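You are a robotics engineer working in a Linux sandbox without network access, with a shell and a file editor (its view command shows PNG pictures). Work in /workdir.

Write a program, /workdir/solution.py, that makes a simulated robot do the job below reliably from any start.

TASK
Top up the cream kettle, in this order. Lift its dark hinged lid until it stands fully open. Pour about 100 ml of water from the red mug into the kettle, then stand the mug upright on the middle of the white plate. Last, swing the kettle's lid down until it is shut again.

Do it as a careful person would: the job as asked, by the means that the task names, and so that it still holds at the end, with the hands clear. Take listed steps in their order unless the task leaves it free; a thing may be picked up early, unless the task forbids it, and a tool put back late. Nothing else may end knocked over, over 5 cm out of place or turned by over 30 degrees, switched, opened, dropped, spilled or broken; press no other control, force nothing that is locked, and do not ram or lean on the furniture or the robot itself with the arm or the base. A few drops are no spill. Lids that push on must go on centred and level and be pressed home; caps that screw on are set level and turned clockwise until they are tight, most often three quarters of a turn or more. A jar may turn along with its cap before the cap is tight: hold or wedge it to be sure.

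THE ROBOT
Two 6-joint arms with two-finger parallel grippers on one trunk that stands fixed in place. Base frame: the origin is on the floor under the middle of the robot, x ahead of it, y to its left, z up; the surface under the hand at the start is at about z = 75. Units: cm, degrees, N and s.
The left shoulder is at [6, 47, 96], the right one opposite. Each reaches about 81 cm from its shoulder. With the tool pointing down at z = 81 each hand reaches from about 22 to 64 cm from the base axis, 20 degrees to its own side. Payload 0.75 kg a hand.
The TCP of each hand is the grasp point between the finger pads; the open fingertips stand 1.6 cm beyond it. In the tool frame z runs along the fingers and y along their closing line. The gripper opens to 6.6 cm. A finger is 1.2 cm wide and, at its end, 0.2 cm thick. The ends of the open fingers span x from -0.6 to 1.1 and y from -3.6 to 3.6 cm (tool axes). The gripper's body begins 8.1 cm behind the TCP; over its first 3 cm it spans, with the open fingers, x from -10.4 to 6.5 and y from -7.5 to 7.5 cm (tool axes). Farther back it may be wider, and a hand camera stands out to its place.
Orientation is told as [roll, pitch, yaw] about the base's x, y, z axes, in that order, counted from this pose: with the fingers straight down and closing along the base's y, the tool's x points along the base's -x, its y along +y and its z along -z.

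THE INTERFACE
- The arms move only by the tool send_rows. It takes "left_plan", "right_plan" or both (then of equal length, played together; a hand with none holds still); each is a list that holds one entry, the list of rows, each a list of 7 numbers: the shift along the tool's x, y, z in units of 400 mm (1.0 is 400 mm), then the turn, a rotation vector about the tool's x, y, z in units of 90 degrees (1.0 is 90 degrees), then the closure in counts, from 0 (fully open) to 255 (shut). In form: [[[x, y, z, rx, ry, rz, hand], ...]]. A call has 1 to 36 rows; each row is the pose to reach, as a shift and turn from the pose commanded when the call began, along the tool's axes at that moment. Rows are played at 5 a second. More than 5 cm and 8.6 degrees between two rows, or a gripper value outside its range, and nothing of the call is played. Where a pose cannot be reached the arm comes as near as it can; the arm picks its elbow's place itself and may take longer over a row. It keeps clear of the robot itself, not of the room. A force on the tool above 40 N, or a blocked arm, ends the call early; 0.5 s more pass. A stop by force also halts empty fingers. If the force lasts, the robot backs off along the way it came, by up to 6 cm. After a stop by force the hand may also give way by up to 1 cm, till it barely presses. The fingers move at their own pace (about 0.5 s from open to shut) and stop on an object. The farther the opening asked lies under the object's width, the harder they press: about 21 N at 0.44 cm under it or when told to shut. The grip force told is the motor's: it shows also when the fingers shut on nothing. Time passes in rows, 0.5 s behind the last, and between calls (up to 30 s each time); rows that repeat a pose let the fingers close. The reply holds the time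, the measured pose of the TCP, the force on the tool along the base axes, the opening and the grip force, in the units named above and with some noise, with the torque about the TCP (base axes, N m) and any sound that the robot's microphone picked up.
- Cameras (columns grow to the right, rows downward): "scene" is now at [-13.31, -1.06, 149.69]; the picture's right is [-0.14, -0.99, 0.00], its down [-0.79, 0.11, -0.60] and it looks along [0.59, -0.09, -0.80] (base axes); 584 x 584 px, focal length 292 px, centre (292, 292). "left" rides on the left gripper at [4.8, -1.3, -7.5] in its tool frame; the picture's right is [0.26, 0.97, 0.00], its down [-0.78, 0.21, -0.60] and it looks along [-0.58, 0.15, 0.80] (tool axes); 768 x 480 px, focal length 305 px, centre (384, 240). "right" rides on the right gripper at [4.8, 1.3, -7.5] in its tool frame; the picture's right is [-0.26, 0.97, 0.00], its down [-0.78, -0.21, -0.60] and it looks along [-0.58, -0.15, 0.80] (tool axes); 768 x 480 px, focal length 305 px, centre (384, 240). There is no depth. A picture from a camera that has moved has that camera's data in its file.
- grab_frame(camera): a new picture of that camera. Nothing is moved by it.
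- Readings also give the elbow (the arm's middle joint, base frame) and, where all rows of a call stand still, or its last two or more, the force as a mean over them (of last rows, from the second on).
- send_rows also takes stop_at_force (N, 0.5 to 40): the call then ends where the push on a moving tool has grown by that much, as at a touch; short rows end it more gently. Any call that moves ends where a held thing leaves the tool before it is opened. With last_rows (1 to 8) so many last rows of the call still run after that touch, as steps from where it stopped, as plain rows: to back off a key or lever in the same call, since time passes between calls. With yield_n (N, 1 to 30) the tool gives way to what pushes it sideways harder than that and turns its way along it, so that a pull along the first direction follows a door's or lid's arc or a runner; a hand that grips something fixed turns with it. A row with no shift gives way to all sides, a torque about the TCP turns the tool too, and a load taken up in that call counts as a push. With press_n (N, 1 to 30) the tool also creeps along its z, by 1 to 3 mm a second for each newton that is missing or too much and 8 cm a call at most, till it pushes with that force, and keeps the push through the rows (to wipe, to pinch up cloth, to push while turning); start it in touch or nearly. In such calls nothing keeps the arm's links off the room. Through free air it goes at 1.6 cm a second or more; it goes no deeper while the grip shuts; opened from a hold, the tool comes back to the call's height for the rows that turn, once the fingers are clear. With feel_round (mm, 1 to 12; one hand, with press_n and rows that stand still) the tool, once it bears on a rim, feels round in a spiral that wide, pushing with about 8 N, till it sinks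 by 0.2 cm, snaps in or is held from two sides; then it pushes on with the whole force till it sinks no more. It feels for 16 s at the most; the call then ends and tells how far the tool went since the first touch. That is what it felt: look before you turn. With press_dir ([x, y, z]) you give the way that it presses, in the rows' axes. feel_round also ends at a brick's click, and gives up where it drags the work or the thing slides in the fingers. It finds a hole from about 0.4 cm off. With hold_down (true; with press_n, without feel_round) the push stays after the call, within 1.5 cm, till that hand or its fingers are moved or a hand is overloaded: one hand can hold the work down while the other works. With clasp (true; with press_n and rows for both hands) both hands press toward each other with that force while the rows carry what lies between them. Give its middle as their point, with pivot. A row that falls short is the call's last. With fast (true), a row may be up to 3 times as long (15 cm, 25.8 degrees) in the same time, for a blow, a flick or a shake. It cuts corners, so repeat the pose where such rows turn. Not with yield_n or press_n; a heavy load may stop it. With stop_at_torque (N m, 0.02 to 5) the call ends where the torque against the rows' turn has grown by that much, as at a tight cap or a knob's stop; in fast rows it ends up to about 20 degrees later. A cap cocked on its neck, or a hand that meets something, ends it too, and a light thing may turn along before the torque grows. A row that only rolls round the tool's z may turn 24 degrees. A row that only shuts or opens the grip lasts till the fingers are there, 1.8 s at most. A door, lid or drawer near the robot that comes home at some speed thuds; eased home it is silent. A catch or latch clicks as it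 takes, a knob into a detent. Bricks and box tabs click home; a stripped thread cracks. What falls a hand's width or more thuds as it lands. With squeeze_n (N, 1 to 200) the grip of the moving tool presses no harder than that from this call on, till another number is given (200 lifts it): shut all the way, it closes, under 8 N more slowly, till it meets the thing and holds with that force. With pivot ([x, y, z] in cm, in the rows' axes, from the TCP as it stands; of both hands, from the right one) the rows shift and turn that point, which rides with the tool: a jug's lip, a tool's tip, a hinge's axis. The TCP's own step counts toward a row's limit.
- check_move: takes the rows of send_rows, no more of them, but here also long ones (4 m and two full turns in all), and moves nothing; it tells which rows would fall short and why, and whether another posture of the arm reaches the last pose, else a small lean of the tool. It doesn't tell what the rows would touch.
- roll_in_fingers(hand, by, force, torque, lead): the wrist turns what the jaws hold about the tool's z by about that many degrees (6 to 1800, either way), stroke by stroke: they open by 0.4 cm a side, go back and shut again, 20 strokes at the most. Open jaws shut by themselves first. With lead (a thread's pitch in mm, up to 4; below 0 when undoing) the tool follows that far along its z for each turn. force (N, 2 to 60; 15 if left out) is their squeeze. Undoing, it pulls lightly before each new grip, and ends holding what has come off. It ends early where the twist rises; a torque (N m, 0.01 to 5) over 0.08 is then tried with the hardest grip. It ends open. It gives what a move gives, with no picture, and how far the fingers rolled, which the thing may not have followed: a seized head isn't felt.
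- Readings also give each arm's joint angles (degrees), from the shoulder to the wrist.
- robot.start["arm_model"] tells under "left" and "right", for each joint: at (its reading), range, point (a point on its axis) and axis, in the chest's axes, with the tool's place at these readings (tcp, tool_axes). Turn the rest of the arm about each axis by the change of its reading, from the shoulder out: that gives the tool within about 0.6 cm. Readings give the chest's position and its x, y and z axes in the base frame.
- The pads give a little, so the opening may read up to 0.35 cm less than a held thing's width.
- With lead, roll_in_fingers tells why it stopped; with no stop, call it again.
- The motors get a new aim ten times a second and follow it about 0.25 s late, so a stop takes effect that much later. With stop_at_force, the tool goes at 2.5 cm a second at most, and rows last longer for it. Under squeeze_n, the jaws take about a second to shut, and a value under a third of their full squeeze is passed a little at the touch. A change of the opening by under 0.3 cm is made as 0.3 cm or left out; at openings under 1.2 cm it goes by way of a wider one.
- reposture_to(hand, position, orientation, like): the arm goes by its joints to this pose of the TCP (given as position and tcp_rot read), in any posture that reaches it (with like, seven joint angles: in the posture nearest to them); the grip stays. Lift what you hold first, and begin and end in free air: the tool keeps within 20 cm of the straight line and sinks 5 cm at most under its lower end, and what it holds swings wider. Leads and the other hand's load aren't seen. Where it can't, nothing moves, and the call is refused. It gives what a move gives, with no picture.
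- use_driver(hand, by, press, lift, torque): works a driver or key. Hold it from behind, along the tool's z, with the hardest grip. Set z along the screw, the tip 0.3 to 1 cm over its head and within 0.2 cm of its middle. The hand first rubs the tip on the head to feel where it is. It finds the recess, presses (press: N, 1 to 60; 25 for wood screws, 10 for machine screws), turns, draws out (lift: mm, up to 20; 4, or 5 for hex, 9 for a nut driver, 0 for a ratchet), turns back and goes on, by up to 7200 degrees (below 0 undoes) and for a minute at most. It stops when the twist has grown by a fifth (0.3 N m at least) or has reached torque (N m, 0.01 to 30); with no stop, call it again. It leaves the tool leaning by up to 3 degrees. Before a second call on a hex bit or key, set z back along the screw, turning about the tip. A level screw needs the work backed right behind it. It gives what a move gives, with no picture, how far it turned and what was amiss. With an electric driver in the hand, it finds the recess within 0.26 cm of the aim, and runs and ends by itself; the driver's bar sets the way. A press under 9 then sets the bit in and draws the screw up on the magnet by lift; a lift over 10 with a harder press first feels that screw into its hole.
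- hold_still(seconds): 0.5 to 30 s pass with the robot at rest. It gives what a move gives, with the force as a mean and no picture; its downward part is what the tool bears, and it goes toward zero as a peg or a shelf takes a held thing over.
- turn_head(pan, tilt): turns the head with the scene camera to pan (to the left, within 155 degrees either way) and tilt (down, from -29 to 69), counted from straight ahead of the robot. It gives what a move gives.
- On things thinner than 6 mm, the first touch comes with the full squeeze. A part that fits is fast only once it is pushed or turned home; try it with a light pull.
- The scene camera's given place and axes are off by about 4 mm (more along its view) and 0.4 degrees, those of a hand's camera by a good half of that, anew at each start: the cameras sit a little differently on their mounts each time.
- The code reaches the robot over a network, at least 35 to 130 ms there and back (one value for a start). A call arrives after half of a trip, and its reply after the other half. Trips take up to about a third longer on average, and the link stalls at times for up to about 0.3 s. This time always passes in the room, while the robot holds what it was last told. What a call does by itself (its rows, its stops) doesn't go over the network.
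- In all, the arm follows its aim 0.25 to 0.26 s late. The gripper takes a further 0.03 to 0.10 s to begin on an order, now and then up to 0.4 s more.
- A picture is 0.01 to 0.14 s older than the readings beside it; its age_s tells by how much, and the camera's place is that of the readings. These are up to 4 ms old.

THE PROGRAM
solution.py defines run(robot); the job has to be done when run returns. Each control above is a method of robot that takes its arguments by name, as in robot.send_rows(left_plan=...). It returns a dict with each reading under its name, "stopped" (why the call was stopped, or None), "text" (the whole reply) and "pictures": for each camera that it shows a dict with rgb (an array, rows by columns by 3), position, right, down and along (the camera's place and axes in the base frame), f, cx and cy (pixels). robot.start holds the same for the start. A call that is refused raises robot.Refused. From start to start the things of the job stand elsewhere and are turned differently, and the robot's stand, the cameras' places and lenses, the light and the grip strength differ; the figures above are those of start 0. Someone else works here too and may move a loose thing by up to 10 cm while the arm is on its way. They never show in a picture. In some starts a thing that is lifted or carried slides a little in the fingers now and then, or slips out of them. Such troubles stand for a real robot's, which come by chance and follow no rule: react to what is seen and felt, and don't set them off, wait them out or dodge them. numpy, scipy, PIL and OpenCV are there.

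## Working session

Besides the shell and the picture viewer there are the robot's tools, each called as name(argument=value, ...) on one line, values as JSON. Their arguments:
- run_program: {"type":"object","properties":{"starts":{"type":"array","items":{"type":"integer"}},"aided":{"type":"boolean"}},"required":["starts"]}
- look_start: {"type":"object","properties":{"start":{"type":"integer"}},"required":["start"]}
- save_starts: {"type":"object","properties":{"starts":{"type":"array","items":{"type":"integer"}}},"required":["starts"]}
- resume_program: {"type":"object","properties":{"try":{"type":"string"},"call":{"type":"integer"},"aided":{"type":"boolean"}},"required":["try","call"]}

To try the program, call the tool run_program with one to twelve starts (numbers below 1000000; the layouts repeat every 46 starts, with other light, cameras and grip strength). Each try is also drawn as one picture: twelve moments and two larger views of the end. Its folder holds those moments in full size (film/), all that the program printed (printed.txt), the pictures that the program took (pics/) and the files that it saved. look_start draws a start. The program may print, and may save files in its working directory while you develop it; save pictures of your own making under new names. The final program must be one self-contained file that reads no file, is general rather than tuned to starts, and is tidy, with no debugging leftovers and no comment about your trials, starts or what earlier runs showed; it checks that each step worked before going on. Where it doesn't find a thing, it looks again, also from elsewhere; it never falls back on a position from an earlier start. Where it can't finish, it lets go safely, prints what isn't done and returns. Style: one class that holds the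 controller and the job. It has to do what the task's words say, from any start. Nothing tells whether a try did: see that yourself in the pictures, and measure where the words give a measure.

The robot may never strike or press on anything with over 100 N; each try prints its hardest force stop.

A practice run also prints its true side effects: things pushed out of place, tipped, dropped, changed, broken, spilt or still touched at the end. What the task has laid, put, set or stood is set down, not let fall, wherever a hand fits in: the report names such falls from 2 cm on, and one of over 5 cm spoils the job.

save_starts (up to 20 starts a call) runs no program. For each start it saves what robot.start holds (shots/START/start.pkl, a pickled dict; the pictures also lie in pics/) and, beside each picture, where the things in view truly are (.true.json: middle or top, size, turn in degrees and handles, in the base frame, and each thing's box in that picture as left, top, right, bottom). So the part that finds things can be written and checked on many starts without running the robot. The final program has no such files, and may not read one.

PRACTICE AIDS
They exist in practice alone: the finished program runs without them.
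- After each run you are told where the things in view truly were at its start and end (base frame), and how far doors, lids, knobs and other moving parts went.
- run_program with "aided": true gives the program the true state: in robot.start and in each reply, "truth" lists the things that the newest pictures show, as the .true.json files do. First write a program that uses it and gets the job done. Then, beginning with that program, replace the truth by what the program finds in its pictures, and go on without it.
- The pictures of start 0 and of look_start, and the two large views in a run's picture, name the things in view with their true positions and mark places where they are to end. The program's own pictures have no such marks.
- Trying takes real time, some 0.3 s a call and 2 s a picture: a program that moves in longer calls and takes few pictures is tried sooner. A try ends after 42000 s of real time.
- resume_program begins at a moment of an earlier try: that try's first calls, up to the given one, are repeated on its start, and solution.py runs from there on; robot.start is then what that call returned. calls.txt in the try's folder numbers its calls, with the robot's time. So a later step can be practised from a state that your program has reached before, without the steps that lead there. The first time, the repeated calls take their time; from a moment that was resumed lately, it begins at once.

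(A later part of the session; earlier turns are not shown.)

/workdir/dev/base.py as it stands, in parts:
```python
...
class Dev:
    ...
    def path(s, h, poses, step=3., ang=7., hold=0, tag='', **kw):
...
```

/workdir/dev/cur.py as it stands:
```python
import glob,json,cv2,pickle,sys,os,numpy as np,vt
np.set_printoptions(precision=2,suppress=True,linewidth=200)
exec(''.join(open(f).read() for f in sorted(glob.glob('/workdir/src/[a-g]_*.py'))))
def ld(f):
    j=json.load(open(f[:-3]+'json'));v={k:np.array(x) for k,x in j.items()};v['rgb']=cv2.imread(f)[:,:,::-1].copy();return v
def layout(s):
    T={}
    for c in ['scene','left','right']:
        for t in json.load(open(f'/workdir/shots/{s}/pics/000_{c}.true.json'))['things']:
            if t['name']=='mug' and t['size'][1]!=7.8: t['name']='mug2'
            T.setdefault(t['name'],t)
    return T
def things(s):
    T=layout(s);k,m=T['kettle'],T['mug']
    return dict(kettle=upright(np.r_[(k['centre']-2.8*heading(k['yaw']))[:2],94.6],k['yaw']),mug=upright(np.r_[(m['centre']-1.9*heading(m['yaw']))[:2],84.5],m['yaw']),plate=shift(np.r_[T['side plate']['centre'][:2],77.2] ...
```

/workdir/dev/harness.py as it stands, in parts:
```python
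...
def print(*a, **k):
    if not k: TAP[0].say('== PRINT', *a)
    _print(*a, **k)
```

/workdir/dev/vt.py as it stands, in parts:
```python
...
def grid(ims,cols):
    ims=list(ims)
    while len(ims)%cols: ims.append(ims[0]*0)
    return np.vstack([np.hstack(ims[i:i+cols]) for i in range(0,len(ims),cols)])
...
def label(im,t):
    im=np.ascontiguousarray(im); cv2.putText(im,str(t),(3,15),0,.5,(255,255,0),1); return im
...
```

View /workdir/runs/079_start1047/film.png

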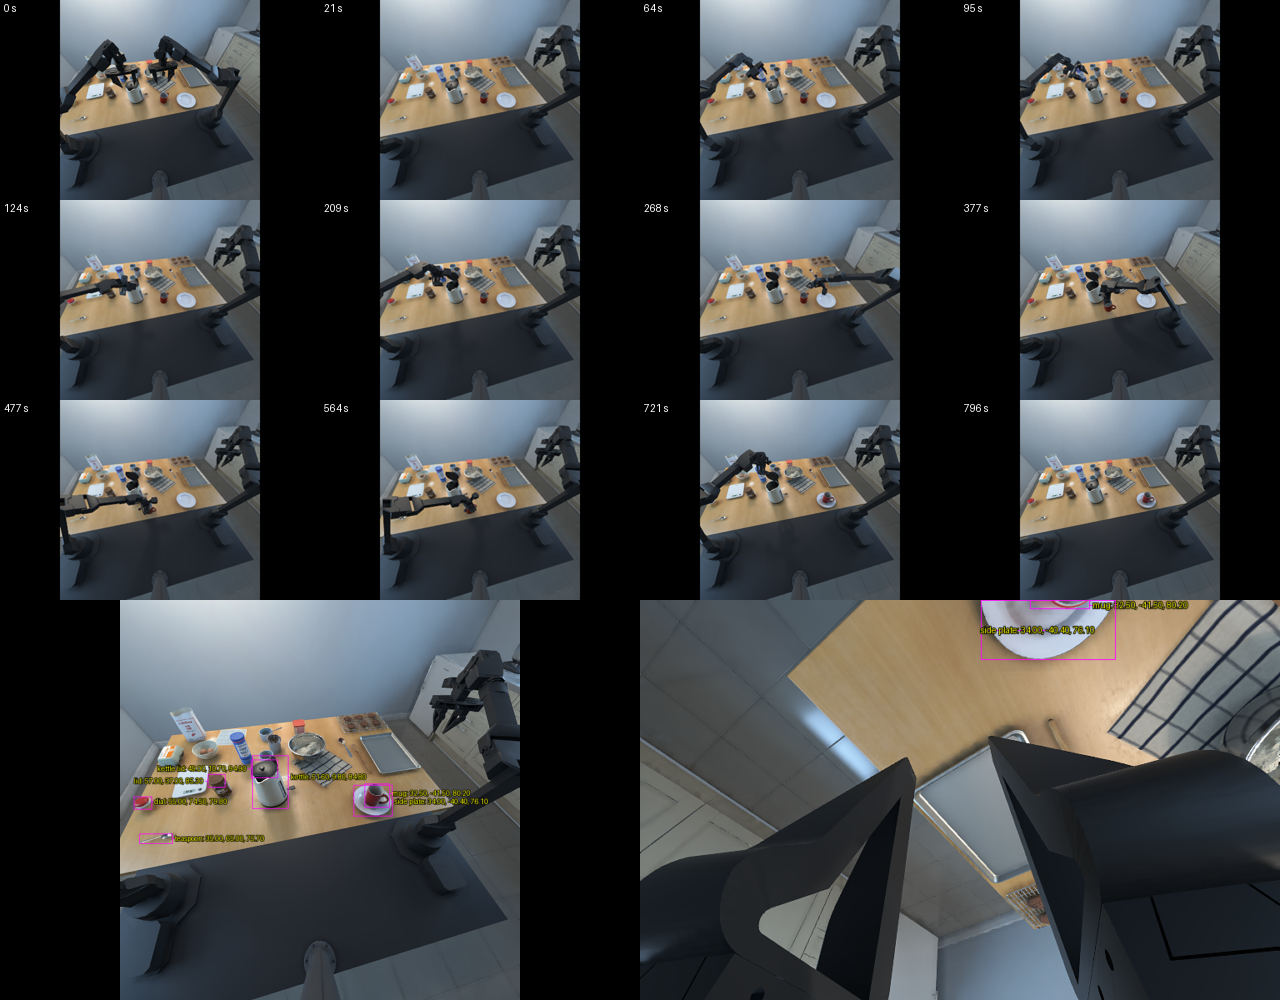

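run_program(starts=[1052,1053,1054,1055,1056,1057,1058,1059,1060,1061,1062,1063])

```text
start 1052: the program ran to its end; ended at 778 s after 238 calls; force stops 0; side effects: none; picture: runs/080_start1052/film.png
truly, at the start (base frame, cm): kettle lid middle [43.8, 22.6, 94.9], turned to -0.0 degrees (shut 0.0, open 82.0); mug middle [27.2, -10.0, 79.7], turned 75.0 degrees; kettle middle [41.0, 22.7, 84.8], turned 178.0 degrees; side plate middle [30.5, -33.9, 76.1], turned -107.0 degrees; lid middle [52.0, 37.0, 85.3], turned -80.0 degrees; kettle switch middle [38.9, 32.5, 77.2], turned to -0.0 degrees (shut 0.0, open 14.0)
truly, at the end (base frame, cm): kettle lid middle [43.5, 22.7, 94.9], turned to -0.0 degrees (shut 0.0, open 82.0); mug middle [30.0, -32.2, 80.2], turned 109.0 degrees; kettle middle [40.7, 22.8, 84.8], turned 177.0 degrees; side plate middle [30.5, -33.9, 76.1], turned -107.0 degrees; lid middle [52.0, 37.0, 85.3], turned -80.0 degrees; teaspoon middle [30.0, 65.0, 75.7], turned -90.0 degrees; dial middle [50.0, 74.5, 79.8], turned to 0.0 degrees (shut 0.0, open 355.0); choc spread jar middle [52.0, 37.0, 80.5], turned -80.0 degrees
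truly, parts that move: kettle lid turns from 0 (shut) to 82 (open) degrees: -0 at the start, -0 to 82 on the way, -0 at the end; kettle switch turns from 0 (shut) to 14 (open) degrees: -0 at the start, -0 to -0 on the way, 0 at the end; dial turns from 0 (shut) to 355 (open) degrees: 0 at the start, 0 to 0 on the way, 0 at the end; kitchen scale tare button slides from 0 (shut) to 2 (open) mm: -0 at the start, -0 to -0 on the way, -0 at the end
poured about 108 ml
done

start 1053: the program ran to its end; ended at 755 s after 241 calls; force stops 1, the hardest at 40 N; side effects: none; picture: runs/080_start1053/film.png
truly, at the start (base frame, cm): kettle lid middle [27.3, 40.2, 94.9], turned to -0.0 degrees (shut 0.0, open 82.0); mug middle [37.9, 2.9, 79.7], turned -85.0 degrees; kettle middle [29.0, 38.0, 84.8], turned -50.0 degrees; side plate middle [53.0, -10.1, 76.1], turned 46.0 degrees; salt drum lid middle [39.6, 68.6, 92.8], turned -20.0 degrees; mug middle [44.3, 53.2, 79.8], turned 25.0 degrees; salt drum middle [39.6, 68.6, 84.0], turned -20.0 degrees; lid middle [25.2, 70.8, 85.3], turned -29.0 degrees; kettle switch middle [23.1, 30.0, 77.2], turned to -0.0 degrees (shut 0.0, open 14.0)
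truly, at the end (base frame, cm): kettle lid middle [27.2, 40.0, 94.9], turned to -0.0 degrees (shut 0.0, open 82.0); mug middle [53.0, -11.7, 80.2], turned -90.0 degrees; kettle middle [29.0, 37.8, 84.8], turned -50.0 degrees; side plate middle [53.0, -10.1, 76.1], turned 46.0 degrees; salt drum lid middle [39.6, 68.6, 92.8], turned -20.0 degrees; lid middle [25.2, 70.8, 85.3], turned -29.0 degrees; salt drum middle [39.6, 68.6, 84.0], turned -20.0 degrees; mug middle [44.3, 53.2, 79.8], turned 25.0 degrees; choc spread jar middle [25.2, 70.8, 80.5], turned -29.0 degrees; chocolate-smeared mug middle [59.2, 60.4, 79.8], turned 6.0 degrees
truly, parts that move: kettle lid turns from 0 (shut) to 82 (open) degrees: -0 at the start, -0 to 82 on the way, -0 at the end; kettle switch turns from 0 (shut) to 14 (open) degrees: -0 at the start, -0 to -0 on the way, 0 at the end; kitchen scale tare button slides from 0 (shut) to 2 (open) mm: -0 at the start, -0 to -0 on the way, -0 at the end
trouble: the left arm was stopped: stopped in row 1 (left hand): the force on the tool passed its limit at 40 N (the readings are from after the stop); the commanded pose is now the measured one
poured about 102 ml
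done

start 1054: the program ran to its end; ended at 825 s after 251 calls; force stops 0; side effects: none; picture: runs/080_start1054/film.png
truly, at the start (base frame, cm): kettle lid middle [50.5, 15.7, 94.9], turned to -0.0 degrees (shut 0.0, open 82.0); mug middle [32.7, -8.6, 79.7], turned -109.0 degrees; kettle middle [47.8, 15.0, 84.8], turned -163.0 degrees; side plate middle [36.0, -36.9, 76.1], turned -178.0 degrees; teaspoon middle [35.0, 65.0, 75.7], turned -90.0 degrees
truly, at the end (base frame, cm): kettle lid middle [50.7, 16.1, 94.9], turned to -0.0 degrees (shut 0.0, open 82.0); mug middle [35.6, -38.8, 80.2], turned -111.0 degrees; kettle middle [47.9, 15.6, 84.8], turned -168.0 degrees; side plate middle [36.0, -36.9, 76.1], turned -178.0 degrees; teaspoon middle [35.0, 65.0, 75.7], turned -90.0 degrees; lid middle [57.0, 37.0, 85.3], turned -80.0 degrees; dial middle [55.0, 74.5, 79.8], turned to 0.0 degrees (shut 0.0, open 355.0)
truly, parts that move: kettle lid turns from 0 (shut) to 82 (open) degrees: -0 at the start, -0 to 82 on the way, -0 at the end; dial turns from 0 (shut) to 355 (open) degrees: 0 at the start, 0 to 0 on the way, 0 at the end; kettle switch turns from 0 (shut) to 14 (open) degrees: -0 at the start, -0 to -0 on the way, 0 at the end; kitchen scale tare button slides from 0 (shut) to 2 (open) mm: -0 at the start, -0 to -0 on the way, -0 at the end
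poured about 100 ml
done

start 1055: the program ran to its end; ended at 713 s after 218 calls; force stops 0; side effects: none; picture: runs/080_start1055/film.png
truly, at the start (base frame, cm): kettle lid middle [46.1, 9.9, 94.9], turned to -0.0 degrees (shut 0.0, open 82.0); mug middle [34.1, -12.7, 79.7], turned 16.0 degrees; kettle middle [48.9, 9.7, 84.8], turned -4.0 degrees; side plate middle [30.9, -45.5, 76.1], turned 81.0 degrees; lid middle [52.0, 32.0, 85.3], turned -80.0 degrees
truly, at the end (base frame, cm): kettle lid middle [46.1, 9.8, 94.9], turned to -0.0 degrees (shut 0.0, open 82.0); mug middle [30.6, -43.2, 80.2], turned 108.0 degrees; kettle middle [48.9, 9.6, 84.8], turned -3.0 degrees; side plate middle [30.9, -45.5, 76.1], turned 81.0 degrees; teaspoon middle [30.0, 60.0, 75.7], turned -90.0 degrees; dial middle [50.0, 69.5, 79.8], turned to 0.0 degrees (shut 0.0, open 355.0); lid middle [52.0, 32.0, 85.3], turned -80.0 degrees; kitchen timer middle [50.0, 69.5, 76.7], turned -75.0 degrees
truly, parts that move: kettle lid turns from 0 (shut) to 82 (open) degrees: -0 at the start, -0 to 82 on the way, -0 at the end; dial turns from 0 (shut) to 355 (open) degrees: 0 at the start, 0 to 0 on the way, 0 at the end; kettle switch turns from 0 (shut) to 14 (open) degrees: -0 at the start, -0 to -0 on the way, 0 at the end; kitchen scale tare button slides from 0 (shut) to 2 (open) mm: -0 at the start, -0 to -0 on the way, -0 at the end
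poured about 108 ml
done

start 1056: the program ran to its end; ended at 746 s after 223 calls; force stops 0; side effects: none; picture: runs/080_start1056/film.png
truly, at the start (base frame, cm): kettle lid middle [44.8, 15.6, 94.9], turned to -0.0 degrees (shut 0.0, open 82.0); mug middle [34.5, -9.5, 79.7], turned 19.0 degrees; kettle middle [44.7, 12.8, 84.8], turned -91.0 degrees; side plate middle [29.7, -37.4, 76.1], turned 68.0 degrees; kettle switch middle [35.0, 10.7, 77.2], turned to -0.0 degrees (shut 0.0, open 14.0)
truly, at the end (base frame, cm): kettle lid middle [44.9, 15.6, 94.9], turned to -0.0 degrees (shut 0.0, open 82.0); mug middle [28.0, -38.4, 80.2], turned -139.0 degrees; kettle middle [44.7, 12.8, 84.8], turned -93.0 degrees; side plate middle [29.7, -37.4, 76.1], turned 68.0 degrees; lid middle [52.0, 37.0, 85.3], turned -80.0 degrees; teaspoon middle [30.0, 65.0, 75.7], turned -90.0 degrees; dial middle [50.0, 74.5, 79.8], turned to 0.0 degrees (shut 0.0, open 355.0); choc spread jar middle [52.0, 37.0, 80.5], turned -80.0 degrees; kitchen scale tare button middle [55.8, 49.9, 76.9], slid to -0.0 (shut 0.0, open 0.2); kitchen timer middle [50.0, 74.5, 76.7], turned -75.0 degrees
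truly, parts that move: kettle lid turns from 0 (shut) to 82 (open) degrees: -0 at the start, -0 to 81.8 on the way, -0 at the end; kettle switch turns from 0 (shut) to 14 (open) degrees: -0 at the start, -0 to -0 on the way, 0 at the end; dial turns from 0 (shut) to 355 (open) degrees: 0 at the start, 0 to 0 on the way, 0 at the end; kitchen scale tare button slides from 0 (shut) to 2 (open) mm: -0 at the start, -0 to -0 on the way, -0 at the end
poured about 99 ml
done

start 1057: the program ran to its end; ended at 799 s after 252 calls; force stops 0; side effects: none; picture: runs/080_start1057/film.png
truly, at the start (base frame, cm): kettle lid middle [52.9, 18.4, 94.9], turned to -0.0 degrees (shut 0.0, open 82.0); mug middle [29.9, -14.5, 79.7], turned 156.0 degrees; kettle middle [50.3, 19.5, 84.8], turned 158.0 degrees; side plate middle [30.8, -39.7, 76.1], turned 8.0 degrees; teaspoon middle [35.0, 65.0, 75.7], turned -90.0 degrees
truly, at the end (base frame, cm): kettle lid middle [53.1, 18.6, 94.9], turned to -0.0 degrees (shut 0.0, open 82.0); mug middle [30.0, -38.0, 80.2], turned 113.0 degrees; kettle middle [50.7, 19.9, 84.8], turned 153.0 degrees; side plate middle [30.8, -39.7, 76.1], turned 8.0 degrees; teaspoon middle [35.0, 65.0, 75.7], turned -90.0 degrees; lid middle [57.0, 37.0, 85.3], turned -80.0 degrees; dial middle [55.0, 74.5, 79.8], turned to 0.0 degrees (shut 0.0, open 355.0)
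truly, parts that move: kettle lid turns from 0 (shut) to 82 (open) degrees: -0 at the start, -0 to 82 on the way, -0 at the end; dial turns from 0 (shut) to 355 (open) degrees: 0 at the start, 0 to 0 on the way, 0 at the end; kettle switch turns from 0 (shut) to 14 (open) degrees: -0 at the start, -0 to -0 on the way, 0 at the end; kitchen scale tare button slides from 0 (shut) to 2 (open) mm: -0 at the start, -0 to -0 on the way, -0 at the end
poured about 99 ml
done

start 1058: the program ran to its end; ended at 723 s after 218 calls; force stops 0; side effects: none; picture: runs/080_start1058/film.png
truly, at the start (base frame, cm): kettle lid middle [41.9, 14.1, 94.9], turned to -0.0 degrees (shut 0.0, open 82.0); mug middle [26.6, -8.6, 79.7], turned -177.0 degrees; kettle middle [43.5, 16.4, 84.8], turned 57.0 degrees; side plate middle [30.5, -35.9, 76.1], turned 103.0 degrees; lid middle [52.0, 37.0, 85.3], turned -80.0 degrees
truly, at the end (base frame, cm): kettle lid middle [42.1, 14.5, 94.9], turned to -0.0 degrees (shut 0.0, open 82.0); mug middle [28.5, -36.4, 80.2], turned -164.0 degrees; kettle middle [43.6, 16.8, 84.8], turned 58.0 degrees; side plate middle [30.5, -35.9, 76.1], turned 103.0 degrees; lid middle [52.0, 37.0, 85.3], turned -80.0 degrees; teaspoon middle [30.0, 65.0, 75.7], turned -90.0 degrees; dial middle [50.0, 74.5, 79.8], turned to 0.0 degrees (shut 0.0, open 355.0); choc spread jar middle [52.0, 37.0, 80.5], turned -80.0 degrees
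truly, parts that move: kettle lid turns from 0 (shut) to 82 (open) degrees: -0 at the start, -0 to 81.9 on the way, -0 at the end; dial turns from 0 (shut) to 355 (open) degrees: 0 at the start, 0 to 0 on the way, 0 at the end; kettle switch turns from 0 (shut) to 14 (open) degrees: -0 at the start, -0 to -0 on the way, 0 at the end
poured about 100 ml
trouble: the left arm was stopped: stopped in row 25 (left hand): the held thing left the tool; the commanded pose is now the measured one
done

start 1059: the program ran to its end; ended at 800 s after 233 calls; force stops 0; side effects: none; picture: runs/080_start1059/film.png
truly, at the start (base frame, cm): kettle lid middle [44.7, 11.1, 94.9], turned to -0.0 degrees (shut 0.0, open 82.0); mug middle [33.0, -14.5, 79.7], turned -7.0 degrees; kettle middle [47.1, 9.6, 84.8], turned -30.0 degrees; side plate middle [33.6, -40.1, 76.1], turned -79.0 degrees; kettle switch middle [44.3, 0.1, 77.2], turned to -0.0 degrees (shut 0.0, open 14.0)
truly, at the end (base frame, cm): kettle lid middle [44.7, 11.0, 94.9], turned to -0.0 degrees (shut 0.0, open 82.0); mug middle [35.5, -39.9, 80.2], turned 7.0 degrees; kettle middle [47.1, 9.6, 84.8], turned -30.0 degrees; side plate middle [33.6, -40.1, 76.1], turned -79.0 degrees; teaspoon middle [35.0, 60.0, 75.7], turned -90.0 degrees; dial middle [55.0, 69.5, 79.8], turned to 0.0 degrees (shut 0.0, open 355.0); lid middle [57.0, 32.0, 85.3], turned -80.0 degrees; kitchen timer middle [55.0, 69.5, 76.7], turned -75.0 degrees
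truly, parts that move: kettle lid turns from 0 (shut) to 82 (open) degrees: -0 at the start, -0 to 82 on the way, -0 at the end; kettle switch turns from 0 (shut) to 14 (open) degrees: -0 at the start, -0 to -0 on the way, 0 at the end; dial turns from 0 (shut) to 355 (open) degrees: 0 at the start, 0 to 0 on the way, 0 at the end; kitchen scale tare button slides from 0 (shut) to 2 (open) mm: -0 at the start, -0 to -0 on the way, -0 at the end
poured about 99 ml
done

start 1060: the program ran to its end; ended at 681 s after 222 calls; force stops 0; side effects: none; picture: runs/080_start1060/film.png
truly, at the start (base frame, cm): kettle lid middle [52.6, 13.5, 94.9], turned to -0.0 degrees (shut 0.0, open 82.0); mug middle [34.5, -7.0, 79.7], turned -60.0 degrees; kettle middle [51.6, 16.1, 84.8], turned 112.0 degrees; side plate middle [31.0, -32.1, 76.1], turned -162.0 degrees; teaspoon middle [35.0, 65.0, 75.7], turned -90.0 degrees
truly, at the end (base frame, cm): kettle lid middle [52.3, 13.7, 94.9], turned to -0.0 degrees (shut 0.0, open 82.0); mug middle [29.8, -33.8, 80.2], turned -113.0 degrees; kettle middle [51.2, 16.3, 84.8], turned 115.0 degrees; side plate middle [31.0, -32.1, 76.1], turned -162.0 degrees; teaspoon middle [35.0, 65.0, 75.7], turned -90.0 degrees; lid middle [57.0, 37.0, 85.3], turned -80.0 degrees; dial middle [55.0, 74.5, 79.8], turned to 0.0 degrees (shut 0.0, open 355.0)
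truly, parts that move: kettle lid turns from 0 (shut) to 82 (open) degrees: -0 at the start, -0 to 82 on the way, -0 at the end; dial turns from 0 (shut) to 355 (open) degrees: 0 at the start, 0 to 0 on the way, 0 at the end; kettle switch turns from 0 (shut) to 14 (open) degrees: 0 at the start, 0 to 0 on the way, 0 at the end; kitchen scale tare button slides from 0 (shut) to 2 (open) mm: -0 at the start, -0 to -0 on the way, -0 at the end
poured about 101 ml
done

start 1061: the program ran to its end; ended at 855 s after 259 calls; force stops 0; side effects: none; picture: runs/080_start1061/film.png
truly, at the start (base frame, cm): kettle lid middle [52.4, 11.2, 94.9], turned to -0.0 degrees (shut 0.0, open 82.0); mug middle [32.0, -16.0, 79.7], turned 93.0 degrees; kettle middle [50.1, 12.8, 84.8], turned 146.0 degrees; side plate middle [30.0, -34.0, 76.1], turned 94.0 degrees; teaspoon middle [35.0, 60.0, 75.7], turned -90.0 degrees
truly, at the end (base frame, cm): kettle lid middle [52.2, 11.3, 94.9], turned to -0.0 degrees (shut 0.0, open 82.0); mug middle [29.4, -32.3, 80.2], turned 102.0 degrees; kettle middle [49.9, 12.9, 84.8], turned 146.0 degrees; side plate middle [30.0, -34.0, 76.1], turned 94.0 degrees; teaspoon middle [35.0, 60.0, 75.7], turned -90.0 degrees; dial middle [55.0, 69.5, 79.8], turned to 0.0 degrees (shut 0.0, open 355.0); lid middle [57.0, 32.0, 85.3], turned -80.0 degrees
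truly, parts that move: kettle lid turns from 0 (shut) to 82 (open) degrees: -0 at the start, -0 to 82 on the way, -0 at the end; dial turns from 0 (shut) to 355 (open) degrees: 0 at the start, 0 to 0 on the way, 0 at the end; kettle switch turns from 0 (shut) to 14 (open) degrees: 0 at the start, 0 to 0 on the way, 0 at the end; kitchen scale tare button slides from 0 (shut) to 2 (open) mm: -0 at the start, -0 to -0 on the way, -0 at the end
poured about 94 ml
done

start 1062: the program ran to its end; ended at 797 s after 248 calls; force stops 0; side effects: none; picture: runs/080_start1062/film.png
truly, at the start (base frame, cm): kettle lid middle [60.3, 23.7, 94.9], turned to -0.0 degrees (shut 0.0, open 82.0); mug middle [39.9, -8.9, 79.7], turned -147.0 degrees; kettle middle [60.6, 26.5, 84.8], turned 85.0 degrees; side plate middle [36.4, -31.3, 76.1], turned 162.0 degrees
truly, at the end (base frame, cm): kettle lid middle [59.9, 23.7, 94.9], turned to -0.0 degrees (shut 0.0, open 82.0); mug middle [34.4, -31.1, 80.2], turned 168.0 degrees; kettle middle [60.0, 26.5, 84.8], turned 89.0 degrees; side plate middle [36.4, -31.3, 76.1], turned 162.0 degrees; lid middle [62.0, 47.0, 85.3], turned -80.0 degrees; teaspoon middle [40.0, 75.0, 75.7], turned -90.0 degrees
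truly, parts that move: kettle lid turns from 0 (shut) to 82 (open) degrees: -0 at the start, -0 to 82 on the way, -0 at the end; kettle switch turns from 0 (shut) to 14 (open) degrees: -0 at the start, -0 to -0 on the way, 0 at the end; kitchen scale tare button slides from 0 (shut) to 2 (open) mm: -0 at the start, -0 to -0 on the way, -0 at the end
poured about 95 ml
done

start 1063: the program ran to its end; ended at 701 s after 212 calls; force stops 0; side effects: none; picture: runs/080_start1063/film.png
truly, at the start (base frame, cm): kettle lid middle [47.2, 3.9, 94.9], turned to -0.0 degrees (shut 0.0, open 82.0); mug middle [24.9, -14.6, 79.7], turned -59.0 degrees; kettle middle [46.8, 6.7, 84.8], turned 99.0 degrees; side plate middle [30.8, -48.8, 76.1], turned -98.0 degrees; lid middle [52.0, 32.0, 85.3], turned -80.0 degrees
truly, at the end (base frame, cm): kettle lid middle [47.2, 3.9, 94.9], turned to -0.0 degrees (shut 0.0, open 82.0); mug middle [31.7, -50.0, 80.2], turned -53.0 degrees; kettle middle [46.8, 6.7, 84.8], turned 99.0 degrees; side plate middle [30.8, -48.8, 76.1], turned -98.0 degrees; teaspoon middle [30.0, 60.0, 75.7], turned -90.0 degrees; lid middle [52.0, 32.0, 85.3], turned -80.0 degrees
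truly, parts that move: kettle lid turns from 0 (shut) to 82 (open) degrees: -0 at the start, -0 to 82 on the way, -0 at the end; dial turns from 0 (shut) to 355 (open) degrees: 0 at the start, 0 to 0 on the way, 0 at the end; kettle switch turns from 0 (shut) to 14 (open) degrees: 0 at the start, 0 to 0 on the way, 0 at the end
poured about 96 ml
done
```

```bash
cd /workdir; cmp solution.py old/solution_079.py && echo same; python3 - <<'E'
import numpy as np
D=[(30,-32.2,109,30.5,-33.9),(53,-11.7,-90,53,-10.1),(35.6,-38.8,-111,36,-36.9),(30.6,-43.2,108,30.9,-45.5),(28,-38.4,-139,29.7,-37.4),(30,-38,113,30.8,-39.7),(28.5,-36.4,-164,30.5,-35.9),(35.5,-39.9,7,33.6,-40.1),(29.8,-33.8,-113,31,-32.1),(29.4,-32.3,102,30,-34),(34.4,-31.1,168,36.4,-31.3),(31.7,-50,-53,30.8,-48.8)]
print([round(float(np.hypot(x-1.9*np.cos(np.radians(a))-px,y-1.9*np.sin(np.radians(a))-py)),1) for x,y,a,px,py in D])
E
```

```text
same
[0.2, 0.3, 0.3, 0.6, 0.4, 0.1, 0.2, 0.0, 0.5, 0.3, 0.2, 0.4]
```

run_program(starts=[1064,1065,1066,1067,1068,1069,1070,1071,1072,1073,1074])

```text
start 1064: the program ran to its end; ended at 691 s after 215 calls; force stops 0; side effects: none; picture: runs/081_start1064/film.png
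truly, at the start (base frame, cm): kettle lid middle [54.1, 28.7, 94.9], turned to -0.0 degrees (shut 0.0, open 82.0); mug middle [31.4, 3.4, 79.7], turned -165.0 degrees; kettle middle [53.7, 31.5, 84.8], turned 99.0 degrees; side plate middle [32.7, -21.6, 76.1], turned -138.0 degrees
truly, at the end (base frame, cm): kettle lid middle [53.9, 29.1, 94.9], turned to -0.0 degrees (shut 0.0, open 82.0); mug middle [31.8, -20.2, 80.2], turned 124.0 degrees; kettle middle [53.3, 31.8, 84.8], turned 103.0 degrees; side plate middle [32.7, -21.6, 76.1], turned -138.0 degrees; lid middle [57.0, 52.0, 85.3], turned -80.0 degrees; choc spread jar middle [57.0, 52.0, 80.5], turned -80.0 degrees; teaspoon middle [35.0, 80.0, 75.7], turned -90.0 degrees
truly, parts that move: kettle lid turns from 0 (shut) to 82 (open) degrees: -0 at the start, -0 to 82 on the way, -0 at the end; kettle switch turns from 0 (shut) to 14 (open) degrees: -0 at the start, -0 to -0 on the way, 0 at the end; kitchen scale tare button slides from 0 (shut) to 2 (open) mm: -0 at the start, -0 to -0 on the way, -0 at the end
poured about 105 ml
done

start 1065: the program ran to its end; ended at 686 s after 215 calls; force stops 0; side effects: none; picture: runs/081_start1065/film.png
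truly, at the start (base frame, cm): kettle lid middle [53.2, 18.7, 94.9], turned to -0.0 degrees (shut 0.0, open 82.0); mug middle [29.6, 3.1, 79.7], turned 143.0 degrees; kettle middle [52.4, 21.4, 84.8], turned 109.0 degrees; side plate middle [30.2, -28.1, 76.1], turned 83.0 degrees
truly, at the end (base frame, cm): kettle lid middle [53.2, 18.5, 94.9], turned to -0.0 degrees (shut 0.0, open 82.0); mug middle [30.9, -26.5, 80.2], turned 74.0 degrees; kettle middle [52.3, 21.1, 84.8], turned 109.0 degrees; side plate middle [30.2, -28.1, 76.1], turned 83.0 degrees; lid middle [57.0, 42.0, 85.3], turned -80.0 degrees; teaspoon middle [35.0, 70.0, 75.7], turned -90.0 degrees; choc spread jar middle [57.0, 42.0, 80.5], turned -80.0 degrees
truly, parts that move: kettle lid turns from 0 (shut) to 82 (open) degrees: -0 at the start, -0 to 82 on the way, -0 at the end; kettle switch turns from 0 (shut) to 14 (open) degrees: -0 at the start, -0 to -0 on the way, 0 at the end; kitchen scale tare button slides from 0 (shut) to 2 (open) mm: -0 at the start, -0 to -0 on the way, -0 at the end
poured about 101 ml
done

start 1066: the program ran to its end; ended at 786 s after 236 calls; force stops 0; side effects: none; picture: runs/081_start1066/film.png
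truly, at the start (base frame, cm): kettle lid middle [45.8, 8.2, 94.9], turned to -0.0 degrees (shut 0.0, open 82.0); mug middle [25.5, -16.6, 79.7], turned -172.0 degrees; kettle middle [43.4, 6.8, 84.8], turned -150.0 degrees; side plate middle [29.1, -36.7, 76.1], turned 146.0 degrees; kettle switch middle [36.5, 14.0, 77.2], turned to -0.0 degrees (shut 0.0, open 14.0); lid middle [52.0, 32.0, 85.3], turned -80.0 degrees
truly, at the end (base frame, cm): kettle lid middle [45.7, 8.4, 94.9], turned to -0.0 degrees (shut 0.0, open 82.0); mug middle [28.1, -38.2, 80.2], turned -117.0 degrees; kettle middle [43.3, 7.0, 84.8], turned -149.0 degrees; side plate middle [29.1, -36.7, 76.1], turned 146.0 degrees; teaspoon middle [30.0, 60.0, 75.7], turned -90.0 degrees; dial middle [50.0, 69.5, 79.8], turned to 0.0 degrees (shut 0.0, open 355.0); lid middle [52.0, 32.0, 85.3], turned -80.0 degrees; kitchen timer middle [50.0, 69.5, 76.7], turned -75.0 degrees
truly, parts that move: kettle lid turns from 0 (shut) to 82 (open) degrees: -0 at the start, -0 to 82 on the way, -0 at the end; kettle switch turns from 0 (shut) to 14 (open) degrees: -0 at the start, -0 to -0 on the way, 0 at the end; dial turns from 0 (shut) to 355 (open) degrees: 0 at the start, 0 to 0 on the way, 0 at the end
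poured about 99 ml
done

start 1067: the program ran to its end; ended at 618 s after 205 calls; force stops 0; side effects: none; picture: runs/081_start1067/film.png
truly, at the start (base frame, cm): kettle lid middle [49.9, 18.4, 94.9], turned to -0.0 degrees (shut 0.0, open 82.0); mug middle [31.5, -6.4, 79.7], turned 94.0 degrees; kettle middle [49.1, 21.1, 84.8], turned 108.0 degrees; side plate middle [30.2, -26.6, 76.1], turned -92.0 degrees; lid middle [52.0, 42.0, 85.3], turned -80.0 degrees
truly, at the end (base frame, cm): kettle lid middle [49.9, 18.2, 94.9], turned to -0.0 degrees (shut 0.0, open 82.0); mug middle [30.3, -24.9, 80.2], turned 100.0 degrees; kettle middle [49.0, 20.9, 84.8], turned 109.0 degrees; side plate middle [30.2, -26.6, 76.1], turned -91.0 degrees; lid middle [52.0, 42.0, 85.3], turned -80.0 degrees; teaspoon middle [30.0, 70.0, 75.7], turned -90.0 degrees; choc spread jar middle [52.0, 42.0, 80.5], turned -80.0 degrees; dial middle [50.0, 79.5, 79.8], turned to 0.0 degrees (shut 0.0, open 355.0)
truly, parts that move: kettle lid turns from 0 (shut) to 82 (open) degrees: -0 at the start, -0 to 82 on the way, -0 at the end; kitchen scale tare button slides from 0 (shut) to 2 (open) mm: -0 at the start, -0 to -0 on the way, -0 at the end; kettle switch turns from 0 (shut) to 14 (open) degrees: -0 at the start, -0 to -0 on the way, 0 at the end; dial turns from 0 (shut) to 355 (open) degrees: 0 at the start, 0 to 0 on the way, 0 at the end
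poured about 97 ml
done

start 1068: the program ran to its end; ended at 749 s after 234 calls; force stops 0; side effects: none; picture: runs/081_start1068/film.png
truly, at the start (base frame, cm): kettle lid middle [61.9, 18.9, 94.9], turned to -0.0 degrees (shut 0.0, open 82.0); mug middle [37.5, -3.7, 79.7], turned -166.0 degrees; kettle middle [59.1, 18.6, 84.8], turned -173.0 degrees; side plate middle [33.9, -23.0, 76.1], turned -89.0 degrees; teaspoon middle [40.0, 75.0, 75.7], turned -90.0 degrees
truly, at the end (base frame, cm): kettle lid middle [62.0, 19.2, 94.9], turned to -0.0 degrees (shut 0.0, open 82.0); mug middle [32.3, -23.4, 80.2], turned -172.0 degrees; kettle middle [59.2, 19.2, 84.8], turned -178.0 degrees; side plate middle [33.9, -23.0, 76.1], turned -89.0 degrees; lid middle [62.0, 47.0, 85.3], turned -80.0 degrees; teaspoon middle [40.0, 75.0, 75.7], turned -90.0 degrees
truly, parts that move: kettle lid turns from 0 (shut) to 82 (open) degrees: -0 at the start, -0 to 82 on the way, -0 at the end; kettle switch turns from 0 (shut) to 14 (open) degrees: -0 at the start, -0 to -0 on the way, 0 at the end; kitchen scale tare button slides from 0 (shut) to 2 (open) mm: -0 at the start, -0 to -0 on the way, -0 at the end
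poured about 95 ml
done

start 1069: the program ran to its end; ended at 619 s after 206 calls; force stops 0; side effects: none; picture: runs/081_start1069/film.png
truly, at the start (base frame, cm): kettle lid middle [50.4, 23.8, 94.9], turned to -0.0 degrees (shut 0.0, open 82.0); mug middle [32.3, 9.6, 79.7], turned 9.0 degrees; kettle middle [53.2, 23.5, 84.8], turned -6.0 degrees; side plate middle [33.5, -13.8, 76.1], turned 24.0 degrees
truly, at the end (base frame, cm): kettle lid middle [50.4, 23.6, 94.9], turned to -0.0 degrees (shut 0.0, open 82.0); mug middle [35.6, -13.7, 80.2], turned 10.0 degrees; kettle middle [53.2, 23.4, 84.8], turned -4.0 degrees; side plate middle [33.5, -13.8, 76.1], turned 24.0 degrees; lid middle [57.0, 52.0, 85.3], turned -80.0 degrees; choc spread jar middle [57.0, 52.0, 80.5], turned -80.0 degrees; teaspoon middle [35.0, 80.0, 75.7], turned -90.0 degrees
truly, parts that move: kettle lid turns from 0 (shut) to 82 (open) degrees: -0 at the start, -0 to 82 on the way, -0 at the end; kettle switch turns from 0 (shut) to 14 (open) degrees: -0 at the start, -0 to -0 on the way, 0 at the end
poured about 100 ml
done

start 1070: the program ran to its end; ended at 790 s after 233 calls; force stops 0; side effects: none; picture: runs/081_start1070/film.png
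truly, at the start (base frame, cm): kettle lid middle [39.2, 13.7, 94.9], turned to -0.0 degrees (shut 0.0, open 82.0); mug middle [27.4, -14.4, 79.7], turned -121.0 degrees; kettle middle [38.9, 16.5, 84.8], turned 97.0 degrees; side plate middle [31.2, -34.2, 76.1], turned 93.0 degrees; lid middle [52.0, 37.0, 85.3], turned -80.0 degrees
truly, at the end (base frame, cm): kettle lid middle [39.3, 13.6, 94.9], turned to -0.0 degrees (shut 0.0, open 82.0); mug middle [29.1, -34.3, 80.2], turned -174.0 degrees; kettle middle [38.9, 16.3, 84.8], turned 99.0 degrees; side plate middle [31.2, -34.2, 76.1], turned 93.0 degrees; lid middle [52.0, 37.0, 85.3], turned -80.0 degrees; teaspoon middle [30.0, 65.0, 75.7], turned -90.0 degrees; dial middle [50.0, 74.5, 79.8], turned to 0.0 degrees (shut 0.0, open 355.0); choc spread jar middle [52.0, 37.0, 80.5], turned -80.0 degrees; kitchen timer middle [50.0, 74.5, 76.7], turned -75.0 degrees
truly, parts that move: kettle lid turns from 0 (shut) to 82 (open) degrees: -0 at the start, -0 to 82 on the way, -0 at the end; dial turns from 0 (shut) to 355 (open) degrees: 0 at the start, 0 to 0 on the way, 0 at the end; kitchen scale tare button slides from 0 (shut) to 2 (open) mm: -0 at the start, -0 to -0 on the way, -0 at the end; kettle switch turns from 0 (shut) to 14 (open) degrees: -0 at the start, -0 to -0 on the way, 0 at the end
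poured about 107 ml
done

start 1071: the program ran to its end; ended at 750 s after 226 calls; force stops 0; side effects: none; picture: runs/081_start1071/film.png
truly, at the start (base frame, cm): kettle lid middle [45.2, 12.6, 94.9], turned to -0.0 degrees (shut 0.0, open 82.0); mug middle [28.9, -8.2, 79.7], turned -72.0 degrees; kettle middle [45.0, 15.4, 84.8], turned 96.0 degrees; side plate middle [29.6, -42.8, 76.1], turned -160.0 degrees
truly, at the end (base frame, cm): kettle lid middle [45.1, 12.8, 94.9], turned to -0.0 degrees (shut 0.0, open 82.0); mug middle [30.5, -44.8, 80.2], turned -66.0 degrees; kettle middle [44.9, 15.6, 84.8], turned 96.0 degrees; side plate middle [29.6, -42.8, 76.1], turned -160.0 degrees; lid middle [52.0, 37.0, 85.3], turned -80.0 degrees; teaspoon middle [30.0, 65.0, 75.7], turned -90.0 degrees; dial middle [50.0, 74.5, 79.8], turned to 0.0 degrees (shut 0.0, open 355.0); choc spread jar middle [52.0, 37.0, 80.5], turned -80.0 degrees; kitchen timer middle [50.0, 74.5, 76.7], turned -75.0 degrees
truly, parts that move: kettle lid turns from 0 (shut) to 82 (open) degrees: -0 at the start, -0 to 82 on the way, -0 at the end; dial turns from 0 (shut) to 355 (open) degrees: 0 at the start, 0 to 0 on the way, 0 at the end; kettle switch turns from 0 (shut) to 14 (open) degrees: -0 at the start, -0 to -0 on the way, 0 at the end; kitchen scale tare button slides from 0 (shut) to 2 (open) mm: -0 at the start, -0 to -0 on the way, -0 at the end
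poured about 102 ml
done

start 1072: the program ran to its end; ended at 759 s after 220 calls; force stops 0; side effects: none; picture: runs/081_start1072/film.png
truly, at the start (base frame, cm): kettle lid middle [53.3, 25.5, 94.9], turned to -0.0 degrees (shut 0.0, open 82.0); mug middle [39.6, 4.6, 79.7], turned 73.0 degrees; kettle middle [53.7, 28.3, 84.8], turned 84.0 degrees; side plate middle [37.8, -29.5, 76.1], turned -140.0 degrees
truly, at the end (base frame, cm): kettle lid middle [53.3, 25.6, 94.9], turned to -0.0 degrees (shut 0.0, open 82.0); mug middle [38.7, -27.7, 80.2], turned 70.0 degrees; kettle middle [53.7, 28.3, 84.8], turned 82.0 degrees; side plate middle [37.8, -29.5, 76.1], turned -140.0 degrees; lid middle [62.0, 47.0, 85.3], turned -80.0 degrees; teaspoon middle [40.0, 75.0, 75.7], turned -90.0 degrees
truly, parts that move: kettle lid turns from 0 (shut) to 82 (open) degrees: -0 at the start, -0 to 81.8 on the way, -0 at the end; kettle switch turns from 0 (shut) to 14 (open) degrees: -0 at the start, -0 to -0 on the way, 0 at the end; kitchen scale tare button slides from 0 (shut) to 2 (open) mm: -0 at the start, -0 to -0 on the way, -0 at the end
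poured about 101 ml
trouble: the left fingers didn't get a good hold
done

start 1073: the program ran to its end; ended at 1201 s after 347 calls; force stops 0; side effects: spilled 15 ml or g; something was spilt; picture: runs/081_start1073/film.png
truly, at the start (base frame, cm): kettle lid middle [38.2, 10.4, 94.9], turned to -0.0 degrees (shut 0.0, open 82.0); mug middle [31.1, -25.4, 79.7], turned 171.0 degrees; kettle middle [38.7, 13.2, 84.8], turned 82.0 degrees; side plate middle [30.6, -43.8, 76.1], turned 169.0 degrees; lid middle [52.0, 37.0, 85.3], turned -80.0 degrees; teaspoon middle [30.0, 65.0, 75.7], turned -90.0 degrees; choc spread jar middle [52.0, 37.0, 80.5], turned -80.0 degrees
truly, at the end (base frame, cm): kettle lid middle [38.1, 10.8, 94.9], turned to -0.0 degrees (shut 0.0, open 82.0); mug middle [28.8, -43.6, 80.2], turned -175.0 degrees; kettle middle [38.7, 13.5, 84.8], turned 80.0 degrees; side plate middle [30.6, -43.8, 76.1], turned 169.0 degrees; lid middle [52.0, 37.0, 85.3], turned -80.0 degrees; teaspoon middle [30.0, 65.0, 75.7], turned -90.0 degrees; dial middle [50.0, 74.5, 79.8], turned to 0.0 degrees (shut 0.0, open 355.0); choc spread jar middle [52.0, 37.0, 80.5], turned -80.0 degrees; kitchen timer middle [50.0, 74.5, 76.7], turned -75.0 degrees
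truly, parts that move: kettle lid turns from 0 (shut) to 82 (open) degrees: -0 at the start, -0 to 82 on the way, -0 at the end; kitchen scale tare button slides from 0 (shut) to 2 (open) mm: -0 at the start, -0 to -0 on the way, -0 at the end; dial turns from 0 (shut) to 355 (open) degrees: 0 at the start, 0 to 0 on the way, 0 at the end; kettle switch turns from 0 (shut) to 14 (open) degrees: -0 at the start, -0 to -0 on the way, 0 at the end
trouble: the left arm was stopped: stopped in row 7 (left hand): the held thing left the tool; the commanded pose is now the measured one
trouble: the left arm was stopped: stopped in row 12 (left hand): the held thing left the tool; the commanded pose is now the measured one
trouble: the mug doesn't sit well in the fingers
poured about 98 ml
done

start 1074: the program ran to its end; ended at 692 s after 222 calls; force stops 0; side effects: none; picture: runs/081_start1074/film.png
truly, at the start (base frame, cm): kettle lid middle [56.2, 21.5, 94.9], turned to -0.0 degrees (shut 0.0, open 82.0); mug middle [32.5, -8.3, 79.7], turned 175.0 degrees; kettle middle [55.6, 18.8, 84.8], turned -102.0 degrees; side plate middle [34.0, -42.8, 76.1], turned 17.0 degrees; kettle switch middle [45.6, 18.4, 77.2], turned to -0.0 degrees (shut 0.0, open 14.0); lid middle [57.0, 37.0, 85.3], turned -80.0 degrees
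truly, at the end (base frame, cm): kettle lid middle [56.2, 21.5, 94.9], turned to -0.0 degrees (shut 0.0, open 82.0); mug middle [32.5, -41.5, 80.2], turned 147.0 degrees; kettle middle [55.5, 18.8, 84.8], turned -102.0 degrees; side plate middle [34.0, -42.8, 76.1], turned 17.0 degrees; teaspoon middle [35.0, 65.0, 75.7], turned -90.0 degrees; lid middle [57.0, 37.0, 85.3], turned -80.0 degrees; dial middle [55.0, 74.5, 79.8], turned to 0.0 degrees (shut 0.0, open 355.0)
truly, parts that move: kettle lid turns from 0 (shut) to 82 (open) degrees: -0 at the start, -0 to 82 on the way, -0 at the end; kettle switch turns from 0 (shut) to 14 (open) degrees: -0 at the start, -0 to -0 on the way, 0 at the end; dial turns from 0 (shut) to 355 (open) degrees: 0 at the start, 0 to 0 on the way, 0 at the end; kitchen scale tare button slides from 0 (shut) to 2 (open) mm: -0 at the start, -0 to -0 on the way, -0 at the end
poured about 96 ml
done
```

```bash
cd /workdir; cd dev; python3 - <<'E'
from cur import *
D=[(31.8,-20.2,124,32.7,-21.6),(30.9,-26.5,74,30.2,-28.1),(28.1,-38.2,-117,29.1,-36.7),(30.3,-24.9,100,30.2,-26.6),(32.3,-23.4,-172,33.9,-23),(35.6,-13.7,10,33.5,-13.8),(29.1,-34.3,-174,31.2,-34.2),(30.5,-44.8,-66,29.6,-42.8),(38.7,-27.7,70,37.8,-29.5),(28.8,-43.6,-175,30.6,-43.8),(32.5,-41.5,147,34,-42.8)]
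print([round(float(np.hypot(x-1.9*np.cos(np.radians(a))-px,y-1.9*np.sin(np.radians(a))-py)),1) for x,y,a,px,py in D])
F=sorted(glob.glob('/workdir/runs/081_start1073/pics/*.png'));keep=[];seq=[]
for f in F:
    v=ld(f);r,g=v['rgb'][...,0].astype(int),v['rgb'][...,1].astype(int);n=os.path.basename(f)[:5]
    held='left' in f and v['position'][2]<96
    seq.append(n+('*' if held else ''))
    if held: keep.append(vt.label(cv2.resize(v['rgb'],(384,240)),n))
print(' '.join(seq));vt.out(vt.grid(keep,3))
E
```

```text
[0.2, 0.3, 0.2, 0.5, 0.3, 0.3, 0.2, 0.3, 0.3, 0.4, 0.3]
000_l 000_r 000_s 007_s 008_r 014_r 019_r 022_r 025_r 029_r 033_r 034_r 037_r 041_r 051_l 056_l 060_l 065_l 069_l 072_l 075_l 076_l 082_l 087_l 101_l 110_l 111_r 116_r 119_r 126_r 130_s 131_r 136_l 143_l 144_l 148_l 150_l 155_l 157_l 162_l* 171_l* 178_s 179_l 183_l 184_l 187_l 189_l 194_l 196_l 200_l 208_l* 215_s 216_l 219_l 220_l 224_l 226_l 229_l 232_l 237_l 243_l* 244_l* 252_s 253_l 256_l 257_l 261_l 263_l 266_l 268_l 273_l 279_l* 284_l 285_s 287_l 291_l 301_l* 306_l 310_l 314_l 317_l 320_l 321_r 327_r 328_r 331_r 334_r 343_r 348_s 349_r 357_s 358_l 361_l 366_s 376_l 380_l 381_l 383_l 387_l
```

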